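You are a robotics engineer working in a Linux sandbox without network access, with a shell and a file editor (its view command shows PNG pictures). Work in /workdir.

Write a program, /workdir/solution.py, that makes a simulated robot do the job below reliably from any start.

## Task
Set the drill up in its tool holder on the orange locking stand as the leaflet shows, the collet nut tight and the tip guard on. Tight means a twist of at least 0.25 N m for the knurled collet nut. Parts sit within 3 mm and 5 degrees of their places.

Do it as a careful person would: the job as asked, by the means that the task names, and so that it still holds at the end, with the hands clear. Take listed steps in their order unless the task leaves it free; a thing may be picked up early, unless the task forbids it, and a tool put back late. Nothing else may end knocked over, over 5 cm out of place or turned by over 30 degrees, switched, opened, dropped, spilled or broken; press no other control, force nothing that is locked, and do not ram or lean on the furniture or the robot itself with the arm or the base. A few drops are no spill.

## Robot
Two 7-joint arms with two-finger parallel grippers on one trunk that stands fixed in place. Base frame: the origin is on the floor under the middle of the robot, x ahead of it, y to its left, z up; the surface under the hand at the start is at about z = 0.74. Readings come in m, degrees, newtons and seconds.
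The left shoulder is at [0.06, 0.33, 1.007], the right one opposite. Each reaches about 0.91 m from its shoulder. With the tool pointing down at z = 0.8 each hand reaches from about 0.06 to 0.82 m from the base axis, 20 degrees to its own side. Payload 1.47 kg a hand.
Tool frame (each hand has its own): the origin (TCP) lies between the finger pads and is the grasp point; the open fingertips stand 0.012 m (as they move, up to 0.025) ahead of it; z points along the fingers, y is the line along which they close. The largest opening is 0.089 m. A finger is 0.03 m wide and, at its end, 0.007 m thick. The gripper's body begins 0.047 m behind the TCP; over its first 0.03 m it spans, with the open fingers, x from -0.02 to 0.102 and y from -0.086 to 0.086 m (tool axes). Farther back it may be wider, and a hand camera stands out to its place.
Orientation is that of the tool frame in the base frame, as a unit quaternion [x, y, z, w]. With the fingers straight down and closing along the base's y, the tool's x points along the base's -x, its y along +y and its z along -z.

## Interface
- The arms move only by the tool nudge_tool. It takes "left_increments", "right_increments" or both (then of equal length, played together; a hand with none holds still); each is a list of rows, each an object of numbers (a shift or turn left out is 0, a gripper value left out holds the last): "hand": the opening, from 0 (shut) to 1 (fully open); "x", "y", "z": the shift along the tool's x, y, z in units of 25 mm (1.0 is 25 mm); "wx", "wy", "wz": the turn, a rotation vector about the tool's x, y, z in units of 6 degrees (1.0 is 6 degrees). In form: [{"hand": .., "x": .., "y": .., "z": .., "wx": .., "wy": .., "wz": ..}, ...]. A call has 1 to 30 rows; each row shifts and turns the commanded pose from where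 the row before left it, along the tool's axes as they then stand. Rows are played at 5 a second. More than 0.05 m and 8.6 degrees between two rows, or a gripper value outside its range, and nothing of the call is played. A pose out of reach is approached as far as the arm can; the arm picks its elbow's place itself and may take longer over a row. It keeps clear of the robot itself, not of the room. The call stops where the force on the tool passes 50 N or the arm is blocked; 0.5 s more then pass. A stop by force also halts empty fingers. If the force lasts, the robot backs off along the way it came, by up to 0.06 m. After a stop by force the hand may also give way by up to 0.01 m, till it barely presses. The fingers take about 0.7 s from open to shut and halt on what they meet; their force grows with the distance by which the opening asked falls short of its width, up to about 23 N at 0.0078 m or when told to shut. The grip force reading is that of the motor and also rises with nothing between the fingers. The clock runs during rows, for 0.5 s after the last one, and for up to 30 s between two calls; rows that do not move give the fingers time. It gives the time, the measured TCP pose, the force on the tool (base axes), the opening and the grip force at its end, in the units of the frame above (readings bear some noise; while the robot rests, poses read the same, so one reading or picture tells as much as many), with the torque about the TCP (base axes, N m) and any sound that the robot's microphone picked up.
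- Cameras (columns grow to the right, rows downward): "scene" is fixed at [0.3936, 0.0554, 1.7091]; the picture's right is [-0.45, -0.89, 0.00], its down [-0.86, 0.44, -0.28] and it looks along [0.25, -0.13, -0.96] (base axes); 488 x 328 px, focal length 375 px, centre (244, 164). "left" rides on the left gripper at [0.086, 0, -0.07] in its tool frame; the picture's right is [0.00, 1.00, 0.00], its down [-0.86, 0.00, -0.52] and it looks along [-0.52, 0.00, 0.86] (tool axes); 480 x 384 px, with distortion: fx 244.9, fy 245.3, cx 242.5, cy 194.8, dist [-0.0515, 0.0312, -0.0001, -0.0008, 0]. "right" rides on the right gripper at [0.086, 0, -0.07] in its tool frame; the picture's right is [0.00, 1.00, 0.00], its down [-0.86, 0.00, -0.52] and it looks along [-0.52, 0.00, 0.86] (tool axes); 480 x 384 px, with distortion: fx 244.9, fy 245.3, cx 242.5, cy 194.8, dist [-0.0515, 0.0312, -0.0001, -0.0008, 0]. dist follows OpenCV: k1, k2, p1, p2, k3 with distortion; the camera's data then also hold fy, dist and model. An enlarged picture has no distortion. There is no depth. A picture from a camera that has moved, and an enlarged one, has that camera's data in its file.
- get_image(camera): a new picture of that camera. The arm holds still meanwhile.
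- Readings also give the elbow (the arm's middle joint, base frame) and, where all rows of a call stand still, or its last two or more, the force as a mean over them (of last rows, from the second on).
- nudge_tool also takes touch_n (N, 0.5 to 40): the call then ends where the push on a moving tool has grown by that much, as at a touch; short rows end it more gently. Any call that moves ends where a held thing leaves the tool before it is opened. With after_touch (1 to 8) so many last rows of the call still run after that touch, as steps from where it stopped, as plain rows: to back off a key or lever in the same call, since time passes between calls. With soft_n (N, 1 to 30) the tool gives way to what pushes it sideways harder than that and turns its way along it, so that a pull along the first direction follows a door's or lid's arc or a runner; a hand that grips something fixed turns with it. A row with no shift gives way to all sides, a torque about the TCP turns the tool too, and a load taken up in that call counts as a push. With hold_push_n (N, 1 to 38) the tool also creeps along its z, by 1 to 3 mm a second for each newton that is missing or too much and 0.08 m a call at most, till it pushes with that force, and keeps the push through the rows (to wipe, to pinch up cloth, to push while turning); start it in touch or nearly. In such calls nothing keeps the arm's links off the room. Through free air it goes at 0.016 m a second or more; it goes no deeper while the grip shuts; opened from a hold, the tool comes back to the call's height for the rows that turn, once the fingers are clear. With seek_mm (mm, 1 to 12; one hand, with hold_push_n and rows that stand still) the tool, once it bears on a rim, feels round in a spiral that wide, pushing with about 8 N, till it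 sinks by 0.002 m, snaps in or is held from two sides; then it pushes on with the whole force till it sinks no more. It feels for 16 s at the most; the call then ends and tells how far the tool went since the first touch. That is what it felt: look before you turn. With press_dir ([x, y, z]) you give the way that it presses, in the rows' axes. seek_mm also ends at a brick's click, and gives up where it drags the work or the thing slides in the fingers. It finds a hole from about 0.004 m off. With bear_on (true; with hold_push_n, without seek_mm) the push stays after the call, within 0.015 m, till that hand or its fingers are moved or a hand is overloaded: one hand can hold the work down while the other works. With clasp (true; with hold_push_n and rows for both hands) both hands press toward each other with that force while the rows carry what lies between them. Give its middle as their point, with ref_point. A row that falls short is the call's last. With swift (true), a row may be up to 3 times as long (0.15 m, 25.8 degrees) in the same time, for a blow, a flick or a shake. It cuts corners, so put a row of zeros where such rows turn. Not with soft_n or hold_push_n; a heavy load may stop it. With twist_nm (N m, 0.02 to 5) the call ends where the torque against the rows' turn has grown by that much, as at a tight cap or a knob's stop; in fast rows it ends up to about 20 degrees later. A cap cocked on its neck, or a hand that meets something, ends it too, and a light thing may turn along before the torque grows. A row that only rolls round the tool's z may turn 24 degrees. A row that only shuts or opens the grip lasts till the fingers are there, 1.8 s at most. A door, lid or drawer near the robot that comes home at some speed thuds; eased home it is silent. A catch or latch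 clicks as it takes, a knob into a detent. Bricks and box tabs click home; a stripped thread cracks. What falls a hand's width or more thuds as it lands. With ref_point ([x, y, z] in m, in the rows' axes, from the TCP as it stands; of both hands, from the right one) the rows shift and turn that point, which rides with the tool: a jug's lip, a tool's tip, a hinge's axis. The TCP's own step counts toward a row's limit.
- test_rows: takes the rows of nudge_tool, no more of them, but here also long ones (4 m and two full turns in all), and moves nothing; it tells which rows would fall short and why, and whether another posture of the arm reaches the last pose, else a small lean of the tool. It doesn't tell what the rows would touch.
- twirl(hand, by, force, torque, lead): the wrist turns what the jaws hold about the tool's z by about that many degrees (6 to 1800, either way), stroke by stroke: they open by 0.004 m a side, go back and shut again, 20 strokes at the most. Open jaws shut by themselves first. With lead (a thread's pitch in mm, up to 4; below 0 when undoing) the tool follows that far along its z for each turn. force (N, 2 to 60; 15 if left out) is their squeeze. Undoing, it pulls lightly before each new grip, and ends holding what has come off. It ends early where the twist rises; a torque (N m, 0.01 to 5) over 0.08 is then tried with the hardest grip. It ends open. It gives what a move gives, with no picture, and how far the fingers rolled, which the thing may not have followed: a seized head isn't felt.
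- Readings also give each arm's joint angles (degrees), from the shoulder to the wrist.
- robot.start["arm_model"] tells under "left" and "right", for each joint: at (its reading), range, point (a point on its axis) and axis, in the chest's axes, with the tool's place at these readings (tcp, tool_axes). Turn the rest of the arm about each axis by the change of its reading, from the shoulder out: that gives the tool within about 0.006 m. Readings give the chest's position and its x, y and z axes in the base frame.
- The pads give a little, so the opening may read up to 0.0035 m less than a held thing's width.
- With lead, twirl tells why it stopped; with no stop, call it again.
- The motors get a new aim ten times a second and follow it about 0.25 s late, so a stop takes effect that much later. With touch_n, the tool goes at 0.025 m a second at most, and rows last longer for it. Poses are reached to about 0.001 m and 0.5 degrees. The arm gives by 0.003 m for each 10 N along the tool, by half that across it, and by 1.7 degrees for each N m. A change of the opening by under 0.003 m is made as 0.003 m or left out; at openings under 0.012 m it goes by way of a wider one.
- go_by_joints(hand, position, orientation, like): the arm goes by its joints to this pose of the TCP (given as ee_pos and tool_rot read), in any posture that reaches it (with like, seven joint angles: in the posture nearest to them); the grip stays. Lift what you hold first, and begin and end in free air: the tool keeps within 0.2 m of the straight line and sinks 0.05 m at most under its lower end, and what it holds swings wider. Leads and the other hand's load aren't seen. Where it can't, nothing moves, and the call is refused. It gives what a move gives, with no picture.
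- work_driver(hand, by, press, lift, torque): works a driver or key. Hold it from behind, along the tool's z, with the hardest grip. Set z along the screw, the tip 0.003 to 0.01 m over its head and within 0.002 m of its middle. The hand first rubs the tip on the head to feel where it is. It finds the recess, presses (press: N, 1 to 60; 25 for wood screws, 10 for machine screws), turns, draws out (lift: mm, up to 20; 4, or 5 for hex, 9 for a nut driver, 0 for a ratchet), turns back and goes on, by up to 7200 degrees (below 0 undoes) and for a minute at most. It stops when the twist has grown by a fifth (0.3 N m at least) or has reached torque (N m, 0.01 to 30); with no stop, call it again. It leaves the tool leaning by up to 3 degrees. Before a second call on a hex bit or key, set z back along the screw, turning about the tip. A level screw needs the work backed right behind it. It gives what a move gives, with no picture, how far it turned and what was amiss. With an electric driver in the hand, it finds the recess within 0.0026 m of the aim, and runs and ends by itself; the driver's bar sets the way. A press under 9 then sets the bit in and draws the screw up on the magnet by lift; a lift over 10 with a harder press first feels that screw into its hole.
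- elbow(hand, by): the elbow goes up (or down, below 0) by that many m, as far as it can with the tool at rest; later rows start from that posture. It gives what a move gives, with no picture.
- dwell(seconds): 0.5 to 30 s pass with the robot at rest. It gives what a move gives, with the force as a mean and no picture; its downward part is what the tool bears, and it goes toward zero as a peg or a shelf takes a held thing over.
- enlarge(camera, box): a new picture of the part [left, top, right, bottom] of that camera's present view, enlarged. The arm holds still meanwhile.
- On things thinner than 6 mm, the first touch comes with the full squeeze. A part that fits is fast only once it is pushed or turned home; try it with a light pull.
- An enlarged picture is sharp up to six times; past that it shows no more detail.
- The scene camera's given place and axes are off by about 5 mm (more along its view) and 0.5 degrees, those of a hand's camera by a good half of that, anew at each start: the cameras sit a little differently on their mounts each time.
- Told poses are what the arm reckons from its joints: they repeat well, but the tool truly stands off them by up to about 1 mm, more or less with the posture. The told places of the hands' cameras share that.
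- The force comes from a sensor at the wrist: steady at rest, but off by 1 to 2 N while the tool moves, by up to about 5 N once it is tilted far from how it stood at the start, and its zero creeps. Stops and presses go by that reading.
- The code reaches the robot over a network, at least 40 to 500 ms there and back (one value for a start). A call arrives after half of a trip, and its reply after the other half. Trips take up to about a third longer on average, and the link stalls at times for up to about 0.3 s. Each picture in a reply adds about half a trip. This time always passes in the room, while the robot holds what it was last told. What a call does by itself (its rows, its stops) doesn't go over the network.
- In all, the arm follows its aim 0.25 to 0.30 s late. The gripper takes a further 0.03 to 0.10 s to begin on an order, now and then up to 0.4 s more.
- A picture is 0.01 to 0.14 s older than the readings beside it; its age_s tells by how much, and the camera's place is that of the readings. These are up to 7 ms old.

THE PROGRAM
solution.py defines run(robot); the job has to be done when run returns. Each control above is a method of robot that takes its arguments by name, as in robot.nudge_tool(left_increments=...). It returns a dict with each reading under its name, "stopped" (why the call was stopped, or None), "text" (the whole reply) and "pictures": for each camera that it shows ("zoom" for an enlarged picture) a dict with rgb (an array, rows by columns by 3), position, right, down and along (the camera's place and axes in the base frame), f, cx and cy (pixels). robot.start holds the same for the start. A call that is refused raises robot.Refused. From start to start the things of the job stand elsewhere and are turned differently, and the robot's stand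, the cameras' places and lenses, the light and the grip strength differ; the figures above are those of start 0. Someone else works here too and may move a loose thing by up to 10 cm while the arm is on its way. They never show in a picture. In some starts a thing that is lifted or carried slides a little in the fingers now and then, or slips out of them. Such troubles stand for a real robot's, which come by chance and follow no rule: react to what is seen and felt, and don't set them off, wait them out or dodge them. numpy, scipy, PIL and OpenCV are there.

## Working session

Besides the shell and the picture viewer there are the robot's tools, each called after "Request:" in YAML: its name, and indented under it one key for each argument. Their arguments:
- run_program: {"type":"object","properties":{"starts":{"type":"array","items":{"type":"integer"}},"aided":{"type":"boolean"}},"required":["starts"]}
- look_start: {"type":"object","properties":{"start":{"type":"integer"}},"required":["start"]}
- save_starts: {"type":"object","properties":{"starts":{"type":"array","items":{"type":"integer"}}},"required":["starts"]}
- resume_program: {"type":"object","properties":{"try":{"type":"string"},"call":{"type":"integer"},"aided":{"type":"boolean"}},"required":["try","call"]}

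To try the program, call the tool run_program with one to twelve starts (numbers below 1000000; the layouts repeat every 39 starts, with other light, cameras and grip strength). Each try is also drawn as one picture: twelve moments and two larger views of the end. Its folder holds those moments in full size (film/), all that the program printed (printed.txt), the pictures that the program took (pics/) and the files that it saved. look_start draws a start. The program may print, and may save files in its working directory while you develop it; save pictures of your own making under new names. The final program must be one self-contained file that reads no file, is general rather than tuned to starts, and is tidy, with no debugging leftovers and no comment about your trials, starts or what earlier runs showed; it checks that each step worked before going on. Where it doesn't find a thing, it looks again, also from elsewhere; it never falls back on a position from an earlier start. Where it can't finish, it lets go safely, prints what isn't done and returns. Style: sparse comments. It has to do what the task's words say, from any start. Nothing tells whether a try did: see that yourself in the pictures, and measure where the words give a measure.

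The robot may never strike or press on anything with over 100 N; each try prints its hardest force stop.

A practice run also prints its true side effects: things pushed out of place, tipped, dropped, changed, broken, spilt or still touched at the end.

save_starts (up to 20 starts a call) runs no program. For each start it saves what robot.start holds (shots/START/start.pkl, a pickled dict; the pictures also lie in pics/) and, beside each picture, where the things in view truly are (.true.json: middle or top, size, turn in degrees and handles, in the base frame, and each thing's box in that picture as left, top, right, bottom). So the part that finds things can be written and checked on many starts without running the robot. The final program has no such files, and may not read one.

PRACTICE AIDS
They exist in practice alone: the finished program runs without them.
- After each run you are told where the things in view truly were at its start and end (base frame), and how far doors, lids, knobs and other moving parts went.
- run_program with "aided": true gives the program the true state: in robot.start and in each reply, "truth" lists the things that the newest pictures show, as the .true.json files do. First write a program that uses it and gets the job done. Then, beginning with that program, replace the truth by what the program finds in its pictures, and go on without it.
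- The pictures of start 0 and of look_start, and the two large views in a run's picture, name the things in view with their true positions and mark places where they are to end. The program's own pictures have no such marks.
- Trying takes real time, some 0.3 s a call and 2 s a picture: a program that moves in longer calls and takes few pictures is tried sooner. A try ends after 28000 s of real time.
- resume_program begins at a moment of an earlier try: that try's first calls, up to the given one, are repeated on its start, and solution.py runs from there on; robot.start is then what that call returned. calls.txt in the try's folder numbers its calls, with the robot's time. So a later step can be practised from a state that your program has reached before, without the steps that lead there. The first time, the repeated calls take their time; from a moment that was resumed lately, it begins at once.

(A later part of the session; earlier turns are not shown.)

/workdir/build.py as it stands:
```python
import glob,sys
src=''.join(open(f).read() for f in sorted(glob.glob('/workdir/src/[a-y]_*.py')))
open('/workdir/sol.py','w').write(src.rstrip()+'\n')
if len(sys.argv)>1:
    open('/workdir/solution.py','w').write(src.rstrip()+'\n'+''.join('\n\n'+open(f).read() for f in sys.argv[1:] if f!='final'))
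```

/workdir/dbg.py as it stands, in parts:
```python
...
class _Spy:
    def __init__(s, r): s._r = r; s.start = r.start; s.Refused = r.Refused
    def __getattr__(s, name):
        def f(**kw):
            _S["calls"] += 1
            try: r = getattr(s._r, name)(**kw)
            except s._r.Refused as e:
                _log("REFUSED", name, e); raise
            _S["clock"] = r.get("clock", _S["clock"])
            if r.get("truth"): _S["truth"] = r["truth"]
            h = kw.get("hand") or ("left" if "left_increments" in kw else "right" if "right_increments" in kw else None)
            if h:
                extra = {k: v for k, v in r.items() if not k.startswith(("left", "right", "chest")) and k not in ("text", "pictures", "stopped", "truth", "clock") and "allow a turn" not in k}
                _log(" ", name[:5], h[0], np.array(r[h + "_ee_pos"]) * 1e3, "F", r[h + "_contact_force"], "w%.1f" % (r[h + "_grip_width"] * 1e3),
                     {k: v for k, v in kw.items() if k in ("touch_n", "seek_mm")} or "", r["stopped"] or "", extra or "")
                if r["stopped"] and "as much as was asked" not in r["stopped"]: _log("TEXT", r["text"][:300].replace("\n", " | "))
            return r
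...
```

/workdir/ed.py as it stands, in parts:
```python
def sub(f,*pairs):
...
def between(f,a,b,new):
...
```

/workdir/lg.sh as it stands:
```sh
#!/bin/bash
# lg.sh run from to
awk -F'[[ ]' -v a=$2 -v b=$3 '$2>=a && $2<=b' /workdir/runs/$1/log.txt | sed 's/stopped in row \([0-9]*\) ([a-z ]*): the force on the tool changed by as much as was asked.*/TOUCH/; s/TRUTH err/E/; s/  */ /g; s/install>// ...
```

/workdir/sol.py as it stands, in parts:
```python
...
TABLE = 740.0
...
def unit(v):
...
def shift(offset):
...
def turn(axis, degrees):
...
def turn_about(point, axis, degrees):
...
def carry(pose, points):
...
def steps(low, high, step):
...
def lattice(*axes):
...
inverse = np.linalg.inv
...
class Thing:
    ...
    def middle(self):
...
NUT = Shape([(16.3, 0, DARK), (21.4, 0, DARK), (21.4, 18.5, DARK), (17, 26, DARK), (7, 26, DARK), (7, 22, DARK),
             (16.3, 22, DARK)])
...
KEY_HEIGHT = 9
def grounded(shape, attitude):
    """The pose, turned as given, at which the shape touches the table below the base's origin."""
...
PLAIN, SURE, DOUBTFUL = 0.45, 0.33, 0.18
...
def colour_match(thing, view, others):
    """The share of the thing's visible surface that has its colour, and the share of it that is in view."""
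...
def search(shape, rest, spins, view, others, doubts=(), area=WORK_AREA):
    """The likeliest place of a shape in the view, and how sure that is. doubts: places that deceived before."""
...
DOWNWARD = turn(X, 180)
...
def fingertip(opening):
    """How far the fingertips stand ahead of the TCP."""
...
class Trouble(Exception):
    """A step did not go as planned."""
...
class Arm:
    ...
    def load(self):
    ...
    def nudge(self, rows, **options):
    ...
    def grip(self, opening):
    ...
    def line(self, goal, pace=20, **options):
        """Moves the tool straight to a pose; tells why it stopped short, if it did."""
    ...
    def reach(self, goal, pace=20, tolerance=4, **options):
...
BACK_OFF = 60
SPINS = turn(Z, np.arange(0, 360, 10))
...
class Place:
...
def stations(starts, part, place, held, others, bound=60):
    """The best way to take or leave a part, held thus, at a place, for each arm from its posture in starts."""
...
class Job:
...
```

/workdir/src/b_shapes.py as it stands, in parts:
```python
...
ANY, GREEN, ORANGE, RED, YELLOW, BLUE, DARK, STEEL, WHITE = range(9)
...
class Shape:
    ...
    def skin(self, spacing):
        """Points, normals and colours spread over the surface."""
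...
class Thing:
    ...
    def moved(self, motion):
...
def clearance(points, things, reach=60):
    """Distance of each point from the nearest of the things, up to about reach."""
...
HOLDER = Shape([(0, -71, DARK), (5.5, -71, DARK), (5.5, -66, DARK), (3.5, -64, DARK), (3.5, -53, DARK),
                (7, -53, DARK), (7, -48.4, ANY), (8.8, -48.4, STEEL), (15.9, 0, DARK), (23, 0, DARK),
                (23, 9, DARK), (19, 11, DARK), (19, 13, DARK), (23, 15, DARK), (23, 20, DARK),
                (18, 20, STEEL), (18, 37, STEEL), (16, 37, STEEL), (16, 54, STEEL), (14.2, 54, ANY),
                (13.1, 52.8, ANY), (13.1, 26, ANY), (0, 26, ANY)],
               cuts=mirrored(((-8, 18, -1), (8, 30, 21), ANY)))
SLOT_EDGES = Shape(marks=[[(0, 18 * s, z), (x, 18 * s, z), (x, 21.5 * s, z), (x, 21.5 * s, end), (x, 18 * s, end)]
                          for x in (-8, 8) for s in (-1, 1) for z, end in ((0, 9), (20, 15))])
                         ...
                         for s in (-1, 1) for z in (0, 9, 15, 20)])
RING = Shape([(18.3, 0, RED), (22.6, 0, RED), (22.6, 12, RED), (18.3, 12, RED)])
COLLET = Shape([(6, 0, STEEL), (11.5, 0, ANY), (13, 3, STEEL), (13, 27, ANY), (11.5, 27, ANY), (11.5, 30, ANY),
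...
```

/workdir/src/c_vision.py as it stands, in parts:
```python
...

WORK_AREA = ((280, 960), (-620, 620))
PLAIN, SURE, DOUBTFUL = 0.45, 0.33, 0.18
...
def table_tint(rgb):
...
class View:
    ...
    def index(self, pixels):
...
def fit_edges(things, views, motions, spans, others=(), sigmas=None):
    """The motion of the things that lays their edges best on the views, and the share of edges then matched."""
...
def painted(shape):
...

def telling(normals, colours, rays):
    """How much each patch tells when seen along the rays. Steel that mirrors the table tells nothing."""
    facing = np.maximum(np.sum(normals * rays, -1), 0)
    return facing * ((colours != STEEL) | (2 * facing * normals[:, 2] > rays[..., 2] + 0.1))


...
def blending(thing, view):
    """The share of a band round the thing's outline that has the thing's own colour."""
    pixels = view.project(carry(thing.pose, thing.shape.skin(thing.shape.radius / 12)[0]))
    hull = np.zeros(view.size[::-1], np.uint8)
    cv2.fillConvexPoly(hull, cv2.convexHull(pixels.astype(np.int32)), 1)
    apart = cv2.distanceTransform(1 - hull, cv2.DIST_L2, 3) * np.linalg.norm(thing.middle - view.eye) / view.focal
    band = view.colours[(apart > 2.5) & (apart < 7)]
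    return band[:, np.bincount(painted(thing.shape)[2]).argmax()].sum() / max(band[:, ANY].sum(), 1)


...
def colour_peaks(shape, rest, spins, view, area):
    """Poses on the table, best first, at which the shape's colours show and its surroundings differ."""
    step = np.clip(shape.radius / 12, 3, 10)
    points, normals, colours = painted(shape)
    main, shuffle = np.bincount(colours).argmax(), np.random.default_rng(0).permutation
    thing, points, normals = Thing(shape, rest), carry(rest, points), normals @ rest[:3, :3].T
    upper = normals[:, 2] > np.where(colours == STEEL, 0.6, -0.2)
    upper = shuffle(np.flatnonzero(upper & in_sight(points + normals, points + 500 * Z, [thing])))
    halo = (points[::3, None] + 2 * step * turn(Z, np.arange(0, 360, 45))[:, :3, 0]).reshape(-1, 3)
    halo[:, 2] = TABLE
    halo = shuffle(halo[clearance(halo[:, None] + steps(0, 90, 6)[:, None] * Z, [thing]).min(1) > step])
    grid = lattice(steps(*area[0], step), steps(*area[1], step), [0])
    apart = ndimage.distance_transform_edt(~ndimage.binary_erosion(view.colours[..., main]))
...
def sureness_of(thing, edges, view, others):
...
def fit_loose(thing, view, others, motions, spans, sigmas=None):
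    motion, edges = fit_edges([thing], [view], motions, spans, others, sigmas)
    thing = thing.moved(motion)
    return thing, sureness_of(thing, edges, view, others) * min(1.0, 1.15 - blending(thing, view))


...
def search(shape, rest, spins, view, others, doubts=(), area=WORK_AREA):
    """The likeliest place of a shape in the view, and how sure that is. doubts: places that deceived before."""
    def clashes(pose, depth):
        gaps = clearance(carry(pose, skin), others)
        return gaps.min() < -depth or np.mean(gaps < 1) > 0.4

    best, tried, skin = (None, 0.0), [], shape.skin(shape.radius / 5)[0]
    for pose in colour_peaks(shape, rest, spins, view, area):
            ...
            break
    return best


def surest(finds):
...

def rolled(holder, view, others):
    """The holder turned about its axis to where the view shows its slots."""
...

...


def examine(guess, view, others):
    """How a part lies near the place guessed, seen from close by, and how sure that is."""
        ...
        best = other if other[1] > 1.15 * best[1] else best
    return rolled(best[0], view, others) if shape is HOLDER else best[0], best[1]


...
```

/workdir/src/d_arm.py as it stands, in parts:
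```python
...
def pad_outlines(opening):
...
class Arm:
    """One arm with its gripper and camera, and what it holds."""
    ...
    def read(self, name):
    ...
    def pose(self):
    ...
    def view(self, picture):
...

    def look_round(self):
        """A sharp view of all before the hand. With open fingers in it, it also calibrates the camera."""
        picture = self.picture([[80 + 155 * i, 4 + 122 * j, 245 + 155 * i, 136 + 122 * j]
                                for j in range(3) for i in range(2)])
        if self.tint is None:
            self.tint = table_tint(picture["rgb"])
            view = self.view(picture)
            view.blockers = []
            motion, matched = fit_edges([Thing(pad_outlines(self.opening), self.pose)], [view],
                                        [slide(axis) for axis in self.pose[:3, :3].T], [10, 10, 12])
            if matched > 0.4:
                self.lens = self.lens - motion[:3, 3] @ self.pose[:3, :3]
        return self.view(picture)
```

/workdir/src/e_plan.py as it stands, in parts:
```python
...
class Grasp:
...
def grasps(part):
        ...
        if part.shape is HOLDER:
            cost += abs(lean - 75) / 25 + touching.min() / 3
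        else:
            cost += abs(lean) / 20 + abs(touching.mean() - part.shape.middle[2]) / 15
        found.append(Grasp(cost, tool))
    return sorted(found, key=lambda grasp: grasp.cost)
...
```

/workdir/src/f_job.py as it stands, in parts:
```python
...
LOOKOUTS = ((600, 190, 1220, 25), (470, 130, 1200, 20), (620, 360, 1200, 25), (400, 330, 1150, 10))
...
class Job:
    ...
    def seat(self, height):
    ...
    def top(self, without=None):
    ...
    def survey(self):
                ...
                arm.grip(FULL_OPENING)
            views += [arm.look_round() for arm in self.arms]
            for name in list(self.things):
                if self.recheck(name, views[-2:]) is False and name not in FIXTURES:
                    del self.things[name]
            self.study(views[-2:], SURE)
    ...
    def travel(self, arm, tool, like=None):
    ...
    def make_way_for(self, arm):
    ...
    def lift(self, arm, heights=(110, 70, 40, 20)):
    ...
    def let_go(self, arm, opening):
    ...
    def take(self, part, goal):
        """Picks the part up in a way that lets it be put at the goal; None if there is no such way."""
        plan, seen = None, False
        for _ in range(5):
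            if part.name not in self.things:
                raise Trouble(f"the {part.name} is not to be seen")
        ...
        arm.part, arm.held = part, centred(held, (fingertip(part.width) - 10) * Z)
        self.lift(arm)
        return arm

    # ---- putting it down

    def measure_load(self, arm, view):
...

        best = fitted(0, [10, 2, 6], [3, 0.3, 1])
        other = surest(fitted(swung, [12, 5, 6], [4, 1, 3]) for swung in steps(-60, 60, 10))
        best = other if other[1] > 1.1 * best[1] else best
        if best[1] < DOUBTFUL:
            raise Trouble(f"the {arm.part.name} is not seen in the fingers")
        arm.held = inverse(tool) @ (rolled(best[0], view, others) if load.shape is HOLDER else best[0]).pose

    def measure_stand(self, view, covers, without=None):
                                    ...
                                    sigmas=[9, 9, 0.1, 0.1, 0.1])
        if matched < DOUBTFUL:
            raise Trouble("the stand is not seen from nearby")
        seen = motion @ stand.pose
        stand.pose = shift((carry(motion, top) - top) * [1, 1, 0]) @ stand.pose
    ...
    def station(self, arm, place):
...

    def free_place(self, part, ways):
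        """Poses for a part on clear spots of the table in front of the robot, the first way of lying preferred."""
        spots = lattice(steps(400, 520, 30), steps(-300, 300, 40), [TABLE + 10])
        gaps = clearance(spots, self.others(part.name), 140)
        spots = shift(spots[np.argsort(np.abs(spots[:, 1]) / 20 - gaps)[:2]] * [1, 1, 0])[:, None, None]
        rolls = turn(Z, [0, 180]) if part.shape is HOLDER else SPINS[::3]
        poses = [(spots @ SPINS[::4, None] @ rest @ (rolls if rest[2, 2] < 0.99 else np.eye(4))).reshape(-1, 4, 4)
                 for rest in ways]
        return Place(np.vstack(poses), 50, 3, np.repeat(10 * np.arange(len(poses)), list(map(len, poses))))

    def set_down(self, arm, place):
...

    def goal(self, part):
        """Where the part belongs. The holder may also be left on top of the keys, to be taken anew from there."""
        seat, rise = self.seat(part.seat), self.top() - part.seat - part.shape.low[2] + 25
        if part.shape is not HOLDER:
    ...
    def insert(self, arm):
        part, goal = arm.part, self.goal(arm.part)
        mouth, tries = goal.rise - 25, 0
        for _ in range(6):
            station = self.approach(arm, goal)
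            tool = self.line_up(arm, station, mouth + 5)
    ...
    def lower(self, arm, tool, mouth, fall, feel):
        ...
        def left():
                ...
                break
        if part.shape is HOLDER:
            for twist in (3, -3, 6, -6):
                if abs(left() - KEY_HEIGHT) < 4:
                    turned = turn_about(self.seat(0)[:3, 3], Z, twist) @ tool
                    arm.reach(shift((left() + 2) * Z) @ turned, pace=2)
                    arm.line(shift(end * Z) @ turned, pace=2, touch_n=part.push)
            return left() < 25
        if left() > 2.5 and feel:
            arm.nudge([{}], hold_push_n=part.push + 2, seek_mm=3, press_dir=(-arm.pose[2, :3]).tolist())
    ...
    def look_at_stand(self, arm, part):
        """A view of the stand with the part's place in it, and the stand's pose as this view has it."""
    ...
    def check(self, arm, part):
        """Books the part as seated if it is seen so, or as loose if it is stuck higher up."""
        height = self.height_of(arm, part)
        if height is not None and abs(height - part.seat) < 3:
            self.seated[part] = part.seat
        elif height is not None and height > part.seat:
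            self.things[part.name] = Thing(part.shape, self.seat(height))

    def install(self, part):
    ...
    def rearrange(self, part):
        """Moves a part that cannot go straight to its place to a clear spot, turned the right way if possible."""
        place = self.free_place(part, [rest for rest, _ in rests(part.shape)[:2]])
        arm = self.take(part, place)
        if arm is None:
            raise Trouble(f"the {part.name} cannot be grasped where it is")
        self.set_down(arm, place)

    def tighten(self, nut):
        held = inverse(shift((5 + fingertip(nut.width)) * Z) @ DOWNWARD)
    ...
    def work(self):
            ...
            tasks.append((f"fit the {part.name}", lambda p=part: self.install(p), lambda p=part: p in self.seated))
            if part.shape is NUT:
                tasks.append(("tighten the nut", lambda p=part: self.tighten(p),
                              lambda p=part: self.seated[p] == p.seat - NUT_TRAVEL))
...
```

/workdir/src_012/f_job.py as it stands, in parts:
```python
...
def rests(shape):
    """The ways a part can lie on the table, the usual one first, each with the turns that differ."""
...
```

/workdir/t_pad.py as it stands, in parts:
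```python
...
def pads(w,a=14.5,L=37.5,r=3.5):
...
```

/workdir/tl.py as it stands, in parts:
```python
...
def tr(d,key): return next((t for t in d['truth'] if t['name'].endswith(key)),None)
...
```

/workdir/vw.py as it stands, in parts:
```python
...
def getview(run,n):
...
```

View /workdir/v/a.png

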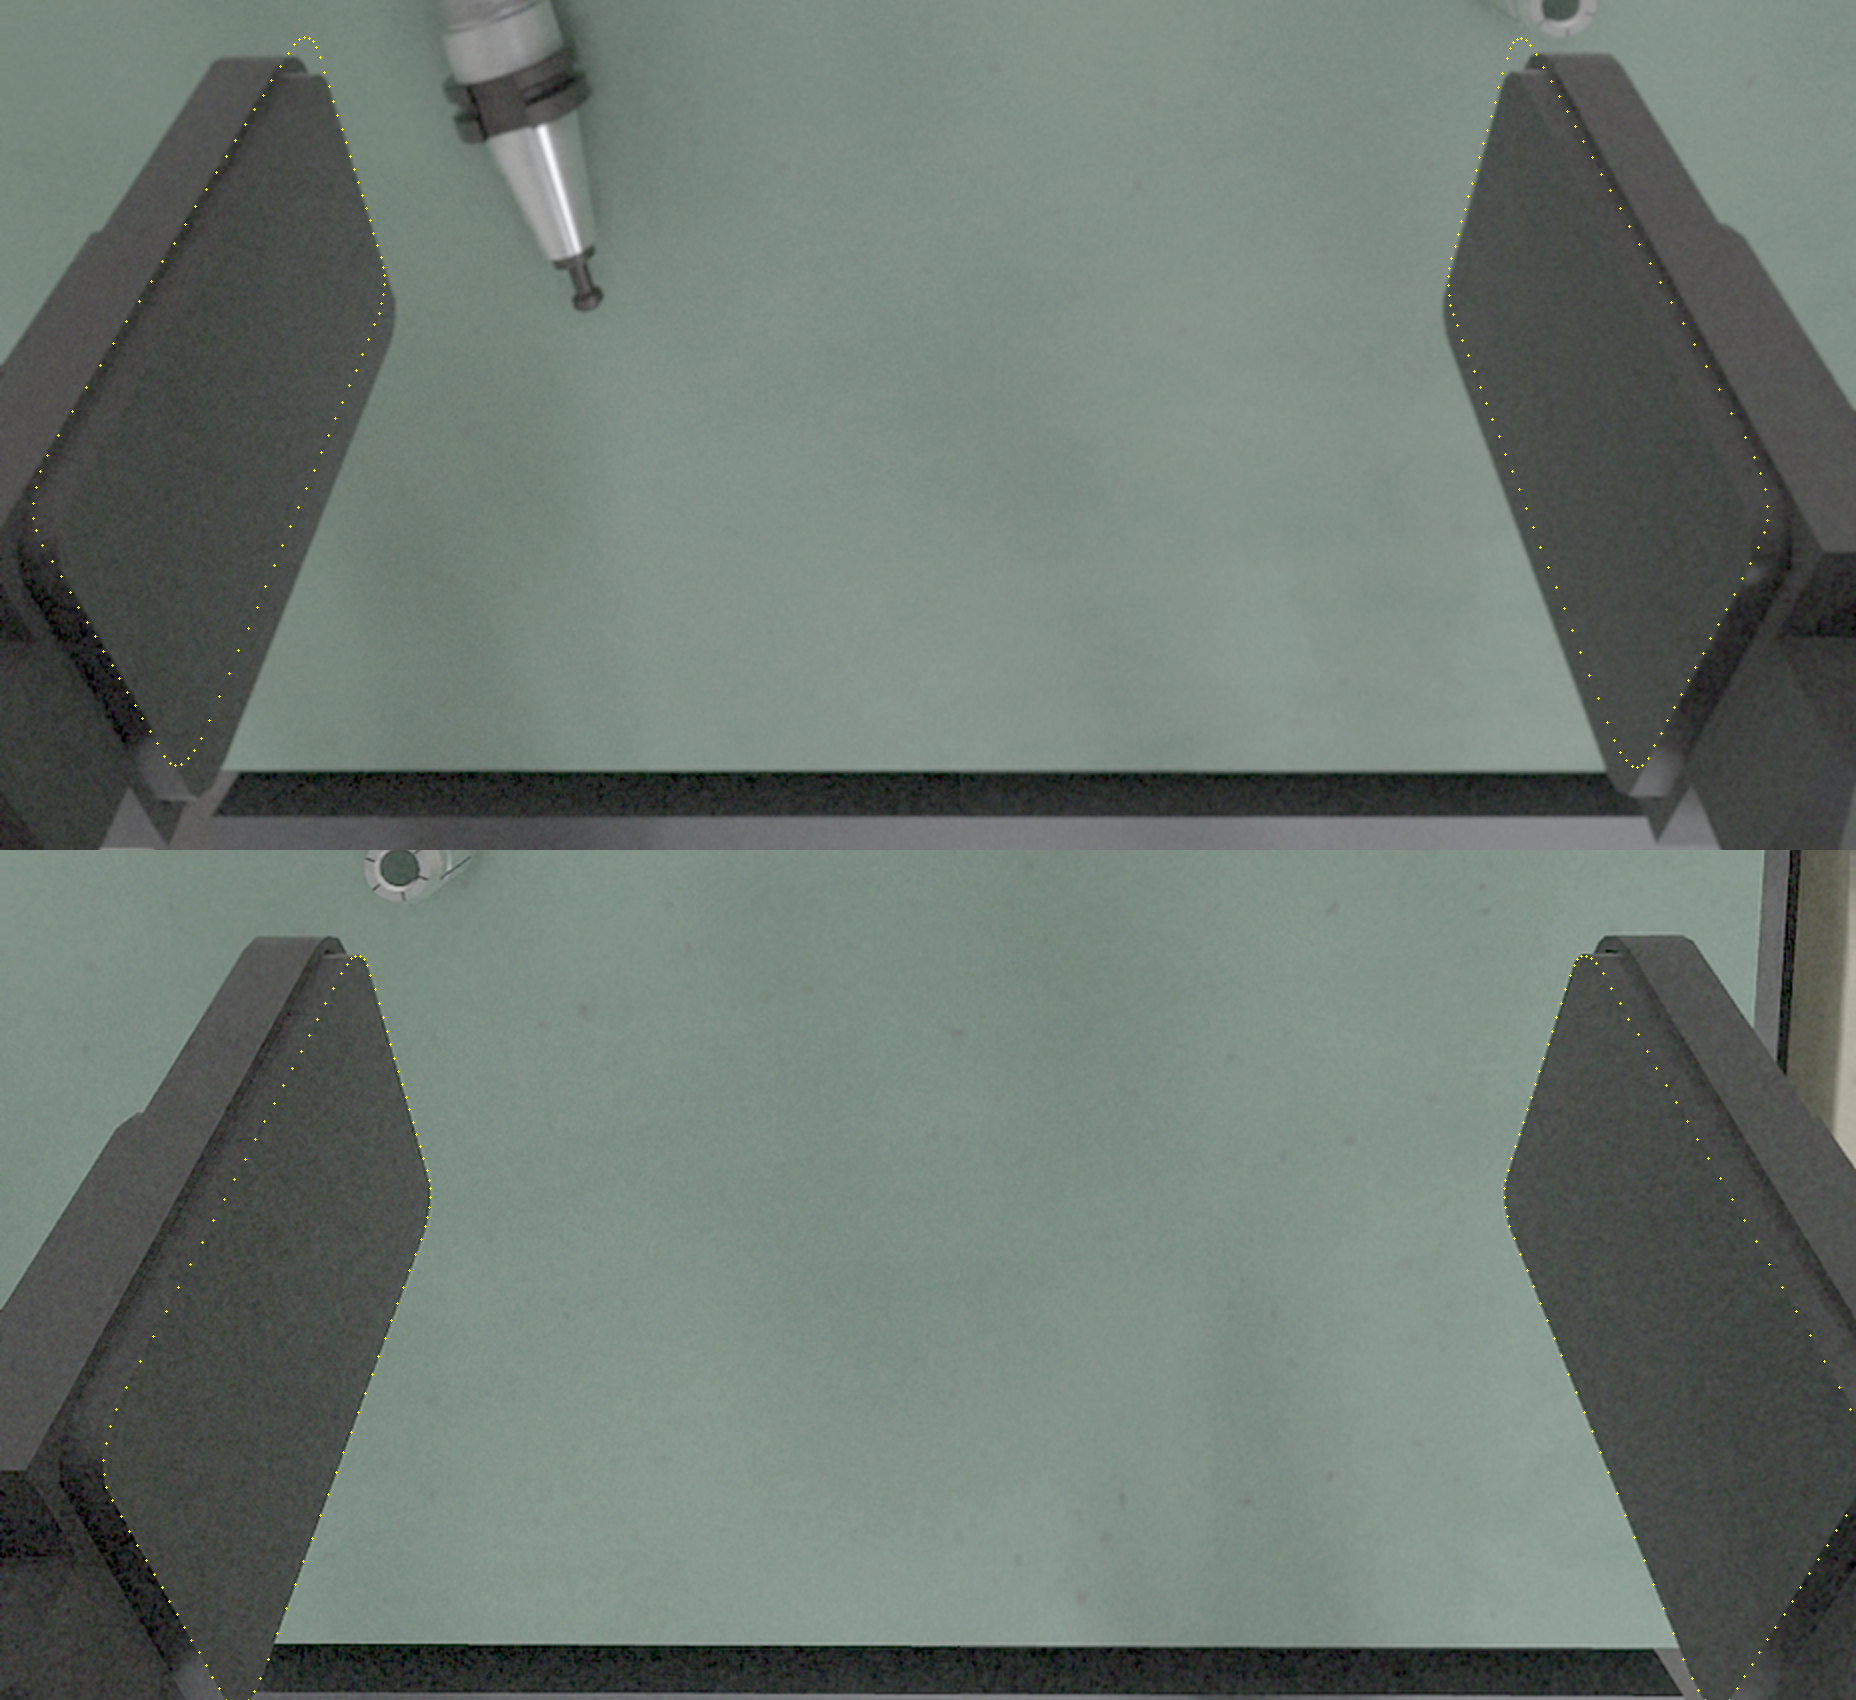

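```bash
cd /workdir && cp -r src src_014 && cat ed.py && cat > x2.py <<'E'
from ed import *
between('src/b_shapes.py','SLOT_EDGES = ','RING = Shape','')
between('src/c_vision.py','def rolled(','def examine(','')
sub('src/c_vision.py',
 ('WORK_AREA = ((280, 960), (-620, 620))','WORK_AREA = ((150, 960), (-620, 620))'),
 ('    return rolled(best[0], view, others) if shape is HOLDER else best[0], best[1]','    return best'),
 ('''    return band[:, np.bincount(painted(thing.shape)[2]).argmax()].sum() / max(band[:, ANY].sum(), 1)
''','''    return band[:, main_colour(thing.shape)].sum() / max(band[:, ANY].sum(), 1)


def backed(thing, view, others):
    """The share of the thing that has a known thing of its own colour behind it."""
    points = carry(thing.pose, thing.shape.skin(thing.shape.radius / 5)[0])
    probes = points + steps(0, 70, 2)[:, None, None] * unit(points - view.eye)
    alike = [other for other in others if main_colour(other.shape) == main_colour(thing.shape)]
    return np.mean(clearance(probes, alike, 3).min(0) < 2)
'''),
 ('''def telling(''','''def main_colour(shape):
    return np.bincount(painted(shape)[2]).argmax()


def telling('''),
 ('main, shuffle = np.bincount(colours).argmax(), np','main, shuffle = main_colour(shape), np'),
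 ('''    return thing, sureness_of(thing, edges, view, others) * min(1.0, 1.15 - blending(thing, view))
''','''    distinct = min(1.0, 1.15 - blending(thing, view)) * min(1.0, 1.3 - backed(thing, view, others))
    return thing, distinct * sureness_of(thing, edges, view, others)
'''))
between('src/d_arm.py','    def look_round(self):','XXXX','') if 0 else None
s=open('src/d_arm.py').read();i=s.index('    def look_round(self):')
open('src/d_arm.py','w').write(s[:i]+'''    def look_round(self):
        """A sharp view of all before the hand. The first one, with the open fingers in it, calibrates the camera."""
        picture = self.picture([[80 + 155 * i, 4 + 122 * j, 245 + 155 * i, 136 + 122 * j]
                                for j in range(3) for i in range(2)])
        if self.tint is None:
            self.tint = table_tint(picture["rgb"])
            self.calibrate(self.view(picture))
        return self.view(picture)

    def calibrate(self, view):
        """Corrects the camera's place on its mount from where it shows the pads."""
        def fitted(offset):
            motion, matched = fit_edges([pads.moved(shift(offset))], [view], list(map(slide, axes)), [3, 3, 4])
            return offset + motion[:3, 3], matched

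        pads, axes, view.blockers = Thing(pad_outlines(self.opening), self.pose), view.pose[:3, :3].T, []
        offset, matched = surest(map(fitted, lattice([-6, 0, 6], [-6, 0, 6], [-8, 0, 8]) @ axes))
        if matched > PLAIN:
            self.lens = self.lens - offset @ self.pose[:3, :3]

''')
sub('src/e_plan.py',
 ('''            cost += abs(lean - 75) / 25 + touching.min() / 3
''','''            cost += abs(lean - 75) / 25 + touching.min() / 3 + 3 * (35 < lean < 55)
'''),
 ('''        found.append(Grasp(cost, tool))''','''        found.append(Grasp(cost + 5 * (lean < -30), tool))'''))
E
python3 x2.py && python3 build.py && export OMP_NUM_THREADS=1 && cat > x1.py <<'E'
from vw import *
class A: pass
for run in sorted(glob.glob('runs/014*'))+['runs/012_start4','runs/012_start9']:
    out=[]
    for n in (1,3):
        v,th,d=getview(run[5:],n);a=A();a.pose=T=d['tool'];a.opening=d['opening'];a.lens=np.zeros(3);t=time.time()
        Arm.calibrate(a,v)
        out.append(f"{d['hand']} {(a.lens@T[:3,:3].T@v.pose[:3,:3]).round(1)} {time.time()-t:.1f}s")
    print(run[5:],*out,sep=' | ')
E
python3 x1.py
```

```text
def sub(f,*pairs):
    f='/workdir/src/'+f
    s=open(f).read()
    for a,b in pairs:
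        assert s.count(a)==1,(f,a,s.count(a))
        s=s.replace(a,b)
    open(f,'w').write(s)
def between(f,a,b,new):
    f='/workdir/src/'+f
    s=open(f).read();assert s.count(a)==1,(a,s.count(a));i=s.index(a);j=s.index(b,i+1) if b else len(s)
    open(f,'w').write(s[:i]+new+s[j:])
014_start0 | left [-2.7 -0.3 -1.1] q0.66 w88.8 f694 | right [-0.8  3.4  2. ] q0.64 w88.8 f694
014_start1 | left [-0.9  0.3  3.4] q0.65 w88.8 f694 | right [-2.1  1.8  0.4] q0.67 w88.8 f694
014_start10 | left [-0.7  1.  -0.1] q0.62 w88.8 f694 | right [ 4.5 -0.8 -2.3] q0.63 w88.8 f694
014_start13 | left [3.8 1.4 0.3] q0.60 w88.7 f694 | right [-0.9 -0.2 -0.7] q0.64 w88.7 f694
014_start14 | left [3.7 1.3 2. ] q0.66 w88.9 f694 | right [3.  0.7 9.1] q0.67 w88.9 f694
014_start15 | left [ 1.3 -1.1  0.4] q0.58 w88.7 f694 | right [1.4 2.5 4.9] q0.61 w88.7 f694
014_start16 | left [-2.1 -0.4  1.9] q0.63 w88.8 f694 | right [-1.6 -1.3  1.4] q0.59 w88.8 f694
014_start17 | left [2.2 2.6 4.6] q0.45 w89.0 f694 | right [-1.9 -1.4  6.2] q0.67 w89.0 f694
014_start18 | left [3.3 0.1 3.7] q0.63 w88.8 f694 | right [-4.6 -0.2  2.1] q0.68 w88.8 f694
014_start19 | left [-0.9 -1.  -2.3] q0.68 w88.7 f694 | right [-0.7 -1.1  3. ] q0.61 w88.7 f694
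014_start2 | left [-1.  -0.1 -1.3] q0.59 w88.8 f694 | right [-1.5  0.2 -1.5] q0.60 w88.8 f694
014_start8 | left [-1.2  1.1  2.2] q0.62 w88.8 f694 | right [-4.2  1.6  4.7] q0.63 w88.8 f694
012_start0 | left [-2.5 -0.1 -1.2] q0.67 w88.8 f694 | right [-0.5  3.2  2.1] q0.63 w88.8 f694
012_start1 | left [-0.8  0.3  3.4] q0.65 w88.8 f694 | right [-2.2  1.9  0.4] q0.67 w88.8 f694
012_start10 | left [-0.7  0.8 -0. ] q0.64 w88.8 f694 | right [ 4.3 -0.8 -2.3] q0.63 w88.8 f694
012_start11 | left [-1.1 -0.8 -0.2] q0.61 w88.9 f694 | right [ 1.7 -0.9  3.2] q0.65 w88.9 f694
012_start12 | left [-2.5 -2.4 -1.8] q0.63 w88.9 f694 | right [ 0.5 -0.6 -2.3] q0.61 w88.9 f694
012_start2 | left [-1.2 -0.1 -1.2] q0.59 w88.8 f694 | right [-1.6  0.1 -1.5] q0.60 w88.8 f694
012_start3 | left [-1.7  0.6  2. ] q0.60 w88.7 f694 | right [ 1.6  2.  -0.5] q0.66 w88.7 f694
012_start4 | left [ 0.6  2.8 -5.8] q0.64 w88.8 f694 | right [ 0.1 -3.5  4.8] q0.61 w88.8 f694
012_start5 | left [ 4.4 -0.3 -1.3] q0.59 w88.9 f694 | right [0.4 0.9 3.9] q0.66 w88.9 f694
012_start6 | left [ 0.9 -0.1 -0.6] q0.58 w88.8 f694 | right [0.  1.  4.9] q0.67 w88.8 f694
012_start7 | left [-3.6 -1.2 -3.5] q0.61 w88.8 f694 | right [3.1 0.2 3.1] q0.65 w88.8 f694
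012_start9 | left [-2.1  2.8 -6.3] q0.68 w88.8 f694 | right [-1.7 -1.4  4.9] q0.57 w88.8 f694Traceback (most recent call last):
  File "/workdir/x2.py", line 2, in <module>
    between('src/b_shapes.py','SLOT_EDGES = ','RING = Shape','')
    ~~~~~~~^^^^^^^^^^^^^^^^^^^^^^^^^^^^^^^^^^^^^^^^^^^^^^^^^^^^^
  File "/workdir/ed.py", line 10, in between
    s=open(f).read();assert s.count(a)==1,(a,s.count(a));i=s.index(a);j=s.index(b,i+1) if b else len(s)
      ~~~~^^^
FileNotFoundError: [Errno 2] No such file or directory: '/workdir/src/src/b_shapes.py'
```

```bash
cd /workdir && sed -i "s/between('src\//between('/; s/sub('src\//sub('/" x2.py && python3 x2.py && cat > x2.py <<'E'
from ed import *
F='f_job.py'
sub(F,
('''            views += [arm.look_round() for arm in self.arms]
''','''            views += [arm.look_round() for arm in self.arms]
            if spot is LOOKOUTS[0]:
                self.things.pop("leaflet", None)
'''),
('''        best = fitted(0, [10, 2, 6], [3, 0.3, 1])
        other = surest(fitted(swung, [12, 5, 6], [4, 1, 3]) for swung in steps(-60, 60, 10))
        best = other if other[1] > 1.1 * best[1] else best
        if best[1] < DOUBTFUL:
            raise Trouble(f"the {arm.part.name} is not seen in the fingers")
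        arm.held = inverse(tool) @ (rolled(best[0], view, others) if load.shape is HOLDER else best[0]).pose
''','''        heavy = load.shape is HOLDER
        best = fitted(0, [10, 2, 6 * heavy], [3, 0.3, 1 if heavy else 0.2])
        if heavy or best[1] < SURE:
            other = surest(fitted(swung, [12, 5, 6], [4, 1, 3]) for swung in steps(-60, 60, 10))
            best = other if other[1] > best[1] * (1.1 if heavy else 1.5) else best
        if best[1] < DOUBTFUL:
            raise Trouble(f"the {arm.part.name} is not seen in the fingers")
        arm.held = inverse(tool) @ best[0].pose
'''),
('''        if matched < DOUBTFUL:
            raise Trouble("the stand is not seen from nearby")
''','''        if matched < DOUBTFUL or colour_match(stand, view, [])[1] < 0.3:
            return stand.pose
'''),
('''        rolls = turn(Z, [0, 180]) if part.shape is HOLDER else SPINS[::3]
        poses = [(spots @ SPINS[::4, None] @ rest @ (rolls if rest[2, 2] < 0.99 else np.eye(4))).reshape(-1, 4, 4)
                 for rest in ways]
''','''        poses = [(spots @ SPINS[::4, None] @ rest @ SPINS[::3 if rest[2, 2] < 0.99 else 36]).reshape(-1, 4, 4)
                 for rest in ways]
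'''),
('''    def free_place(self, part, ways):
        """Poses for a part on clear spots of the table in front of the robot, the first way of lying preferred."""
        spots = lattice(steps(400, 520, 30), steps(-300, 300, 40), [TABLE + 10])
        gaps = clearance(spots, self.others(part.name), 140)
        spots = shift(spots[np.argsort(np.abs(spots[:, 1]) / 20 - gaps)[:2]] * [1, 1, 0])[:, None, None]
''','''    def free_spots(self, part):
        """The two clearest spots of the table in front of the robot, as x, y, 0."""
        spots = lattice(steps(400, 520, 30), steps(-300, 300, 40), [0])
        gaps = clearance(spots + (TABLE + 10) * Z, self.others(part.name), 140)
        return spots[np.argsort(np.abs(spots[:, 1]) / 20 - gaps)[:2]]

    def free_place(self, part):
        """Poses for a part on the free spots, its usual way of lying preferred."""
        spots, ways = shift(self.free_spots(part))[:, None, None], [rest for rest, _ in rests(part.shape)[:2]]
'''),
('''    def goal(self, part):
        """Where the part belongs. The holder may also be left on top of the keys, to be taken anew from there."""
''','''    def unload(self, arm):
        """Puts the held part on a free spot: properly if the grip allows it, else by touch with the fingers down."""
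        part, place = arm.part, self.free_place(arm.part)
        if self.station(arm, place):
            return self.set_down(arm, place)
        spot = shift(self.free_spots(part)[0] + (TABLE + fingertip(part.width)) * Z) @ DOWNWARD
        self.travel(arm, shift(130 * Z) @ spot)
        arm.line(spot, pace=5, touch_n=3.5)
        self.let_go(arm, part.width + 12)

    def goal(self, part):
        """Where the part belongs. The holder may also be left on top of the keys, to be turned home from there."""
'''),
('''        mouth, tries = goal.rise - 25, 0
        for _ in range(6):
''','''        mouth, tries = goal.rise - 25, 0
        for _ in range(4):
'''),
('''            for twist in (3, -3, 6, -6):
                if abs(left() - KEY_HEIGHT) < 4:
                    turned = turn_about(self.seat(0)[:3, 3], Z, twist) @ tool
                    arm.reach(shift((left() + 2) * Z) @ turned, pace=2)
                    arm.line(shift(end * Z) @ turned, pace=2, touch_n=part.push)
            return left() < 25
''','''            return left() < 40
'''),
('''        if height is not None and abs(height - part.seat) < 3:
            self.seated[part] = part.seat
        elif height is not None and height > part.seat:
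            self.things[part.name] = Thing(part.shape, self.seat(height))
''','''        if height is None:
            return
        if abs(height - part.seat) < 3:
            self.seated[part] = part.seat
        elif part.shape is HOLDER and abs(height - part.seat - KEY_HEIGHT) < 4:
            self.seated[part] = part.seat + KEY_HEIGHT
        elif height > part.seat:
            self.things[part.name] = Thing(part.shape, self.seat(height))
'''),
('''        place = self.free_place(part, [rest for rest, _ in rests(part.shape)[:2]])
        arm = self.take(part, place)
        if arm is None:
''','''        place = self.free_place(part)
        arm = self.take(part, place)
        if arm is None:
            self.doubts.append(self.things.pop(part.name).middle)
'''),
('''                self.lift(arm)
                as_held = grounded(arm.part.shape, shift(-arm.load.pose[:3, 3]) @ arm.load.pose)
                self.set_down(arm, self.free_place(arm.part, [rests(arm.part.shape)[0][0], as_held]))
''','''                if arm.load.middle[2] < TABLE + self.top() + 80:
                    self.lift(arm)
                self.unload(arm)
'''),
('''            if part.shape is NUT:
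                tasks.append(''','''            if part.shape is HOLDER:
                tasks.append(("turn the holder onto the keys", lambda p=part: self.turn_home(p),
                              lambda p=part: self.seated[p] == p.seat))
            if part.shape is NUT:
                tasks.append('''))
between(F,'    def tighten(self, nut):','        for _ in range(5):\n            reply','''    def straddle(self, part, depth):
        """Puts open fingers round a part in the stand from above, with their tips at that height along it."""
        held = inverse(shift((depth + fingertip(part.width)) * Z) @ DOWNWARD)
        others = [thing for thing in self.others() if thing.shape is not part.shape]
        place = Place(self.seat(self.seated[part]) @ SPINS, BACK_OFF)
        options = stations({arm: arm.joints for arm in self.arms}, part, place, held, others)
        if not options:
            raise Trouble(f"no hand can reach the {part.name} from above")
        arm = min(options, key=lambda arm: options[arm].cost)
        tool = options[arm].tool
        self.make_way_for(arm)
        self.travel(arm, shift(BACK_OFF * Z) @ tool, options[arm].joints)
        arm.grip(part.width + 14)
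        self.look_at_stand(arm, part)
        tool[:2, 3] = self.seat(0)[:2, 3]
        arm.reach(shift(20 * Z) @ tool, pace=10, tolerance=1.3, touch_n=4)
        arm.reach(tool, pace=5, tolerance=1, touch_n=4)
        return arm

    def turn_home(self, holder):
        """Turns the holder on top of the keys, pressing lightly, till its slots sink over them."""
        arm = self.straddle(holder, 25)
        start = arm.pose
        for _ in range(2):
            arm.reach(start, tolerance=1.5)
            arm.grip(0)
            arm.nudge([{"wz": 0.6}] * 30, hold_push_n=5, twist_nm=0.25)
            sunk = start[2, 3] - arm.pose[2, 3]
            arm.grip(holder.width + 14)
            if sunk > 4:
                break
        self.let_go(arm, holder.width + 14)
        self.check(arm, holder)

    def tighten(self, nut):
        arm = self.straddle(nut, 5)
''')
E
python3 x2.py && python3 build.py && export OMP_NUM_THREADS=1 && cat > x1.py <<'E'
from vw import *
class A: pass
for run in sorted(glob.glob('runs/014*'))+['runs/012_start4','runs/012_start9']:
    out=[]
    for n in (1,3):
        v,th,d=getview(run[5:],n);a=A();a.pose=T=d['tool'];a.opening=d['opening'];a.lens=np.zeros(3);t=time.time()
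        Arm.calibrate(a,v)
        out.append(f"{d['hand']} {(a.lens@T[:3,:3].T@v.pose[:3,:3]).round(1)} {time.time()-t:.1f}s")
    print(run[5:],*out,sep=' | ')
E
python3 x1.py
```

```text
014_start0 | left [-2.7 -0.3 -1.2] 0.9s | right [-0.8  3.4  2. ] 0.9s
014_start1 | left [-0.9  0.3  3.3] 0.8s | right [-2.1  1.8  0.4] 0.9s
014_start10 | left [-0.7  1.  -0.1] 0.9s | right [ 4.5 -0.8 -2.3] 0.9s
014_start13 | left [3.8 1.4 0.2] 0.9s | right [-0.9 -0.3 -0.7] 0.9s
014_start14 | left [3.7 1.4 2. ] 0.9s | right [3.  0.7 9.1] 0.9s
014_start15 | left [ 1.3 -1.1  0.3] 0.8s | right [1.4 2.5 4.9] 0.9s
014_start16 | left [-2.1 -0.4  1.9] 0.9s | right [-1.6 -1.2  1.4] 0.9s
014_start17 | left [ 1.9 -0.4  2.8] 0.9s | right [-1.9 -1.4  6.2] 0.8s
014_start18 | left [3.3 0.1 3.7] 0.8s | right [-4.6 -0.2  2. ] 0.8s
014_start19 | left [-0.9 -1.  -2.3] 0.8s | right [-0.7 -1.2  3. ] 0.8s
014_start2 | left [-1.  -0.1 -1.3] 1.0s | right [-1.5  0.2 -1.6] 1.0s
014_start8 | left [-1.2  1.   2.2] 1.0s | right [-4.2  1.6  4.7] 1.0s
012_start4 | left [ 0.6  2.7 -5.8] 1.0s | right [ 0.1 -3.5  4.8] 1.0s
012_start9 | left [-2.1  2.7 -6.3] 1.0s | right [-1.7 -1.4  4.9] 1.0s
```

```bash
cd /workdir && export OMP_NUM_THREADS=1 && cat > x1.py <<'E'
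from vw import *
import re
for run,ns in (('014_start2',range(110,118)),('014_start14',range(110,118)),('014_start15',(2,4))):
    for n in ns:
        v,th,d=getview(run,n);th.pop('collet nut',None)
        if 'survey' not in d['stack']: continue
        if not th:
            th=getview(run,5)[1];th.pop('collet nut',None)
        T=tr(d,'nut');out=[]
        for rest,spins in rests(NUT):
            t,q=search(NUT,rest,spins,v,list(th.values()));out.append(f"{t.middle[:2].round() if t else None} {q:.2f}")
        print(run,n,T and T['centre'],*out,sep=' | ',flush=True)
E
python3 x1.py
```

```text
014_start2 | 110 | [0.177, 0.101, 0.753] | [176. 102.] 0.11 | [199. 407.] 0.05 | [165. 430.] 0.11
014_start2 | 111 | [0.177, 0.101, 0.753] | [ 640. -286.] 0.08 | [ 640. -208.] 0.09 | [170.  49.] 0.06
014_start2 | 112 | [0.177, 0.101, 0.753] | [176. 102.] 0.28 | [186. 103.] 0.19 | [175. 107.] 0.13
014_start2 | 113 | [0.177, 0.101, 0.753] | [164. 194.] 0.08 | [173. 194.] 0.19 | [168. 202.] 0.13
014_start2 | 114 | [0.177, 0.101, 0.753] | [718. 301.] 0.02 | [884. 294.] 0.03 | [716. 306.] 0.01
014_start2 | 115 | [0.177, 0.101, 0.753] | [ 647. -292.] 0.09 | [ 642. -298.] 0.15 | [ 641. -294.] 0.09
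014_start2 | 116 | [0.177, 0.101, 0.753] | [176. 103.] 0.29 | [184. 111.] 0.22 | [179. 106.] 0.23
014_start2 | 117 | [0.177, 0.101, 0.753] | [ 154. -336.] 0.08 | [ 179. -131.] 0.09 | [ 166. -118.] 0.06
014_start14 | 110 | [0.251, 0.258, 0.753] | [255. 257.] 0.70 | [198. 419.] 0.05 | [260. 256.] 0.49
014_start14 | 111 | [0.251, 0.258, 0.753] | [ 647. -191.] 0.07 | [ 639. -198.] 0.12 | [ 166. -268.] 0.09
014_start14 | 112 | [0.251, 0.258, 0.753] | [253. 257.] 0.67 | [263. 254.] 0.35 | [257. 255.] 0.37
014_start14 | 113 | [0.251, 0.258, 0.753] | [ 164. -267.] 0.08 | [ 196. -246.] 0.02 | [ 165. -263.] 0.09
014_start14 | 114 | [0.251, 0.258, 0.753] | [165. 239.] 0.12 | [271. 270.] 0.12 | [260. 260.] 0.16
014_start14 | 115 | [0.251, 0.258, 0.753] | [ 162. -289.] 0.11 | [ 891. -576.] 0.27 | [ 640. -193.] 0.06
014_start14 | 116 | [0.251, 0.258, 0.753] | [252. 257.] 0.68 | [260. 259.] 0.27 | [255. 259.] 0.46
014_start14 | 117 | [0.251, 0.258, 0.753] | [ 364. -595.] 0.12 | [ 288. -582.] 0.13 | [165. -49.] 0.07
014_start15 | 2 | [0.405, 0.001, 0.753] | [406.   4.] 0.17 | [198. 428.] 0.04 | [409.   6.] 0.16
014_start15 | 4 | [0.405, 0.001, 0.753] | [406.   1.] 0.28 | [414.  -6.] 0.28 | [409.  -2.] 0.24
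```

```bash
cd /workdir && cat > stop.py <<'E'
_inst0 = Job.install
def _inst(self, part):
    if part.name == _STOP: raise SystemError
    return _inst0(self, part)
Job.install = _inst
_run0 = run
def run(robot):
    try: _run0(robot)
    except SystemError: print("stopped early")
_STOP = "marking ring"
E
sed -i 's/if h:$/if h:/; s/for k, v in kw.items() if k in ("touch_n", "seek_mm")} or ""/for k, v in kw.items() if k in ("touch_n", "seek_mm", "twist_nm")} or ""/' dbg.py && python3 build.py dbg.py stop.py && sed -n 135,139p runs/014_start16/calls.txt | cut -c1-150
```

```text
135 279.9 s go_by_joints
136 281.0 s dwell
137 281.2 s enlarge
138 309.7 s go_by_joints
139 312.1 s go_by_joints
```

Request:
resume_program:
  try: "014_start16"
  call: 135
  aided: true

```text
start 16: the program crashed; ended at 280 s after 0 calls; force stops 0; side effects: none; picture: runs/015_start16/film.png
truly, at the start (base frame, m): tool holder middle [0.538, 0.01, 0.762], turned 66.0 degrees; marking ring middle [0.71, 0.125, 0.746], turned 117.0 degrees; collet middle [0.479, 0.229, 0.76], turned -176.0 degrees; drill bit middle [0.69, -0.175, 0.786], turned 180.0 degrees; tip guard middle [0.522, -0.107, 0.764], turned 137.0 degrees; knurled collet nut middle [0.517, 0.125, 0.753], turned -87.0 degrees
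truly, at the end (base frame, m): tool holder middle [0.632, -0.001, 0.819], turned 16.0 degrees; marking ring middle [0.71, 0.125, 0.746], turned 117.0 degrees; collet middle [0.479, 0.229, 0.76], turned -176.0 degrees; drill bit middle [0.69, -0.175, 0.786], turned 180.0 degrees; tip guard middle [0.522, -0.107, 0.764], turned 137.0 degrees; knurled collet nut middle [0.517, 0.125, 0.753], turned -87.0 degrees; leaflet middle [0.915, -0.048, 0.873], turned -99.0 degrees
Traceback (most recent call last):
  File "solution.py", line 1715, in run
    try: _run0(robot)
         ~~~~~^^^^^^^
  File "solution.py", line 1700, in run
    job = _S["job"] = Job(_Spy(robot))
                      ~~~^^^^^^^^^^^^^
  File "solution.py", line 1118, in __init__
    self.arms = [Arm(robot, hand, readings) for hand in HANDS]
                 ~~~^^^^^^^^^^^^^^^^^^^^^^^
  File "solution.py", line 772, in __init__
    self.lens = carry(inverse(self.pose), 1000 * np.array(robot.start["pictures"][hand]["position"]))
                                                          ~~~~~~~~~~~~~~~~~~~~~~~^^^^^^
KeyError: 'left'
```

```bash
cd /workdir && python3 - <<'E'
s=open('dbg.py').read()
s=s.replace("""    def __init__(s, r): s._r = r; s.start = r.start; s.Refused = r.Refused
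""","""    def __init__(s, r):
        s._r = r; s.start = r.start; s.Refused = r.Refused
        if "left" not in r.start.get("pictures", {}):
            s.start = dict(r.start, pictures={c: r.get_image(camera=c)["pictures"][c] for c in ("left", "right", "scene")})
""")
open('dbg.py','w').write(s)
E
python3 build.py dbg.py stop.py
```

```text
(no output)
```

Request:
resume_program:
  try: "014_start16"
  call: 135
  aided: true

```text
start 16: the program ran to its end; ended at 463 s after 87 calls; force stops 0; side effects: none; picture: runs/016_start16/film.png
truly, at the start (base frame, m): tool holder middle [0.538, 0.01, 0.762], turned 66.0 degrees; marking ring middle [0.71, 0.125, 0.746], turned 117.0 degrees; collet middle [0.479, 0.229, 0.76], turned -176.0 degrees; drill bit middle [0.69, -0.175, 0.786], turned 180.0 degrees; tip guard middle [0.522, -0.107, 0.764], turned 137.0 degrees; knurled collet nut middle [0.517, 0.125, 0.753], turned -87.0 degrees
truly, at the end (base frame, m): tool holder middle [0.63, 0.0, 0.809], turned -91.0 degrees; marking ring middle [0.71, 0.125, 0.746], turned 117.0 degrees; collet middle [0.479, 0.229, 0.76], turned -176.0 degrees; drill bit middle [0.69, -0.175, 0.786], turned 180.0 degrees; tip guard middle [0.522, -0.107, 0.764], turned 137.0 degrees; knurled collet nut middle [0.517, 0.125, 0.753], turned -87.0 degrees; leaflet middle [0.915, -0.048, 0.873], turned -99.0 degrees
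the tool holder is not to be seen; trying again
stopped early
```

```bash
cd /workdir && ./lg.sh 016_start16 60 200 220 | tail -32
```

```text
[65 t397] VIEW 10 survey right lens [ 87.5 -1.3 -67.9]
[65 t397] FIND tool holder None 12.3s
[65 t397] FIND collet nut NUT [518.1 127.1 753. ] ax [ 0 0 100] E [1.1 2.1 0. ] tilt 0 est 0.0 1.1s
[65 t397] FIND tool holder None 56.9s
[65 t397] TROUBLE take the tool holder is not to be seen
[66 t430] go_by r [ 349.8 -429.9 1070.3] F [0.1, -0.4, -0.1] w88.8 
[67 t433] go_by l [ 484.3 245.7 1068.6] F [-0.1, 0.7, 0.3] w88.8 
[68 t435] go_by l [610.4 110.2 946.8] F [0.0, 0.9, 0.6] w88.8 
[70 t436] VIEW 11 recover>check>height_of>look_at_stand left lens [ 84.7 -2.4 -67.8]
[70 t436] STAND [630.8 -0.9] d [ 0.6 -0.8]
[70 t436] HEIGHT_OF 85.76057395137613
[71 t439] go_by l [630.6 0.6 935.8] F [0.1, 0.5, 0.8] w88.8 
[72 t441] nudge l [630.4 -1. 935. ] F [-0.1, 0.7, 0.5] w60.0 
[74 t442] VIEW 12 turn_home>straddle>look_at_stand left lens [ 84.7 -2.4 -67.8]
[74 t442] STAND [630.2 -0.7] d [-0.6 0.2]
[75 t445] nudge l [630.7 -0.6 895.4] F [0.2, 0.5, 0.8] w60.0 {'touch_n': 4} 
[76 t446] nudge l [630.4 -0.6 875.4] F [0.2, 0.3, 0.8] w60.0 {'touch_n': 4} 
[77 t447] nudge l [630.1 -0.8 875.1] F [-0.1, 0.6, 0.5] w60.0 
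[78 t449] nudge l [630. -0.9 875.2] F [-0.2, 0.6, 0.6] w35.5 
[79 t456] nudge l [631.4 0.1 866.1] F [3.1, -1.1, 0.5] w35.5 {'twist_nm': 0.25} stopped in row 30 (left hand): the torque grew by the amount asked; the commanded pose is now the measured one {'stopped in row 30 (left han
[79 t456] TEXT clock: 456.4 | left_ee_pos: [0.6314, 0.0001, 0.8661] | left_tool_rot: [-0.363, 0.932, -0.001, -0.003] | left_contact_force: [3.1, -1.1, 0.5] | left_wrist_torque: [-0.29, -0.06, 0.08] | left_grip_width: 0.0
[80 t458] nudge l [630.9 -0. 870.7] F [0.2, 0.4, 0.4] w60.5 
[81 t459] nudge l [631.1 -0.5 930.3] F [0.2, 0.7, 0.4] w60.5 
[82 t462] go_by l [544.8 71.8 956.4] F [-0.2, 0.5, 0.5] w60.5 
[84 t463] VIEW 13 turn_home>check>height_of>look_at_stand left lens [ 84.7 -2.4 -67.8]
[84 t463] STAND [630.7 -0.1] d [0.6 0.6]
[84 t463] HEIGHT_OF 77.25639183865816
[84 t463] Traceback (most recent call last):
```

```bash
cd /workdir && python3 build.py dbg.py
```

```text
(no output)
```

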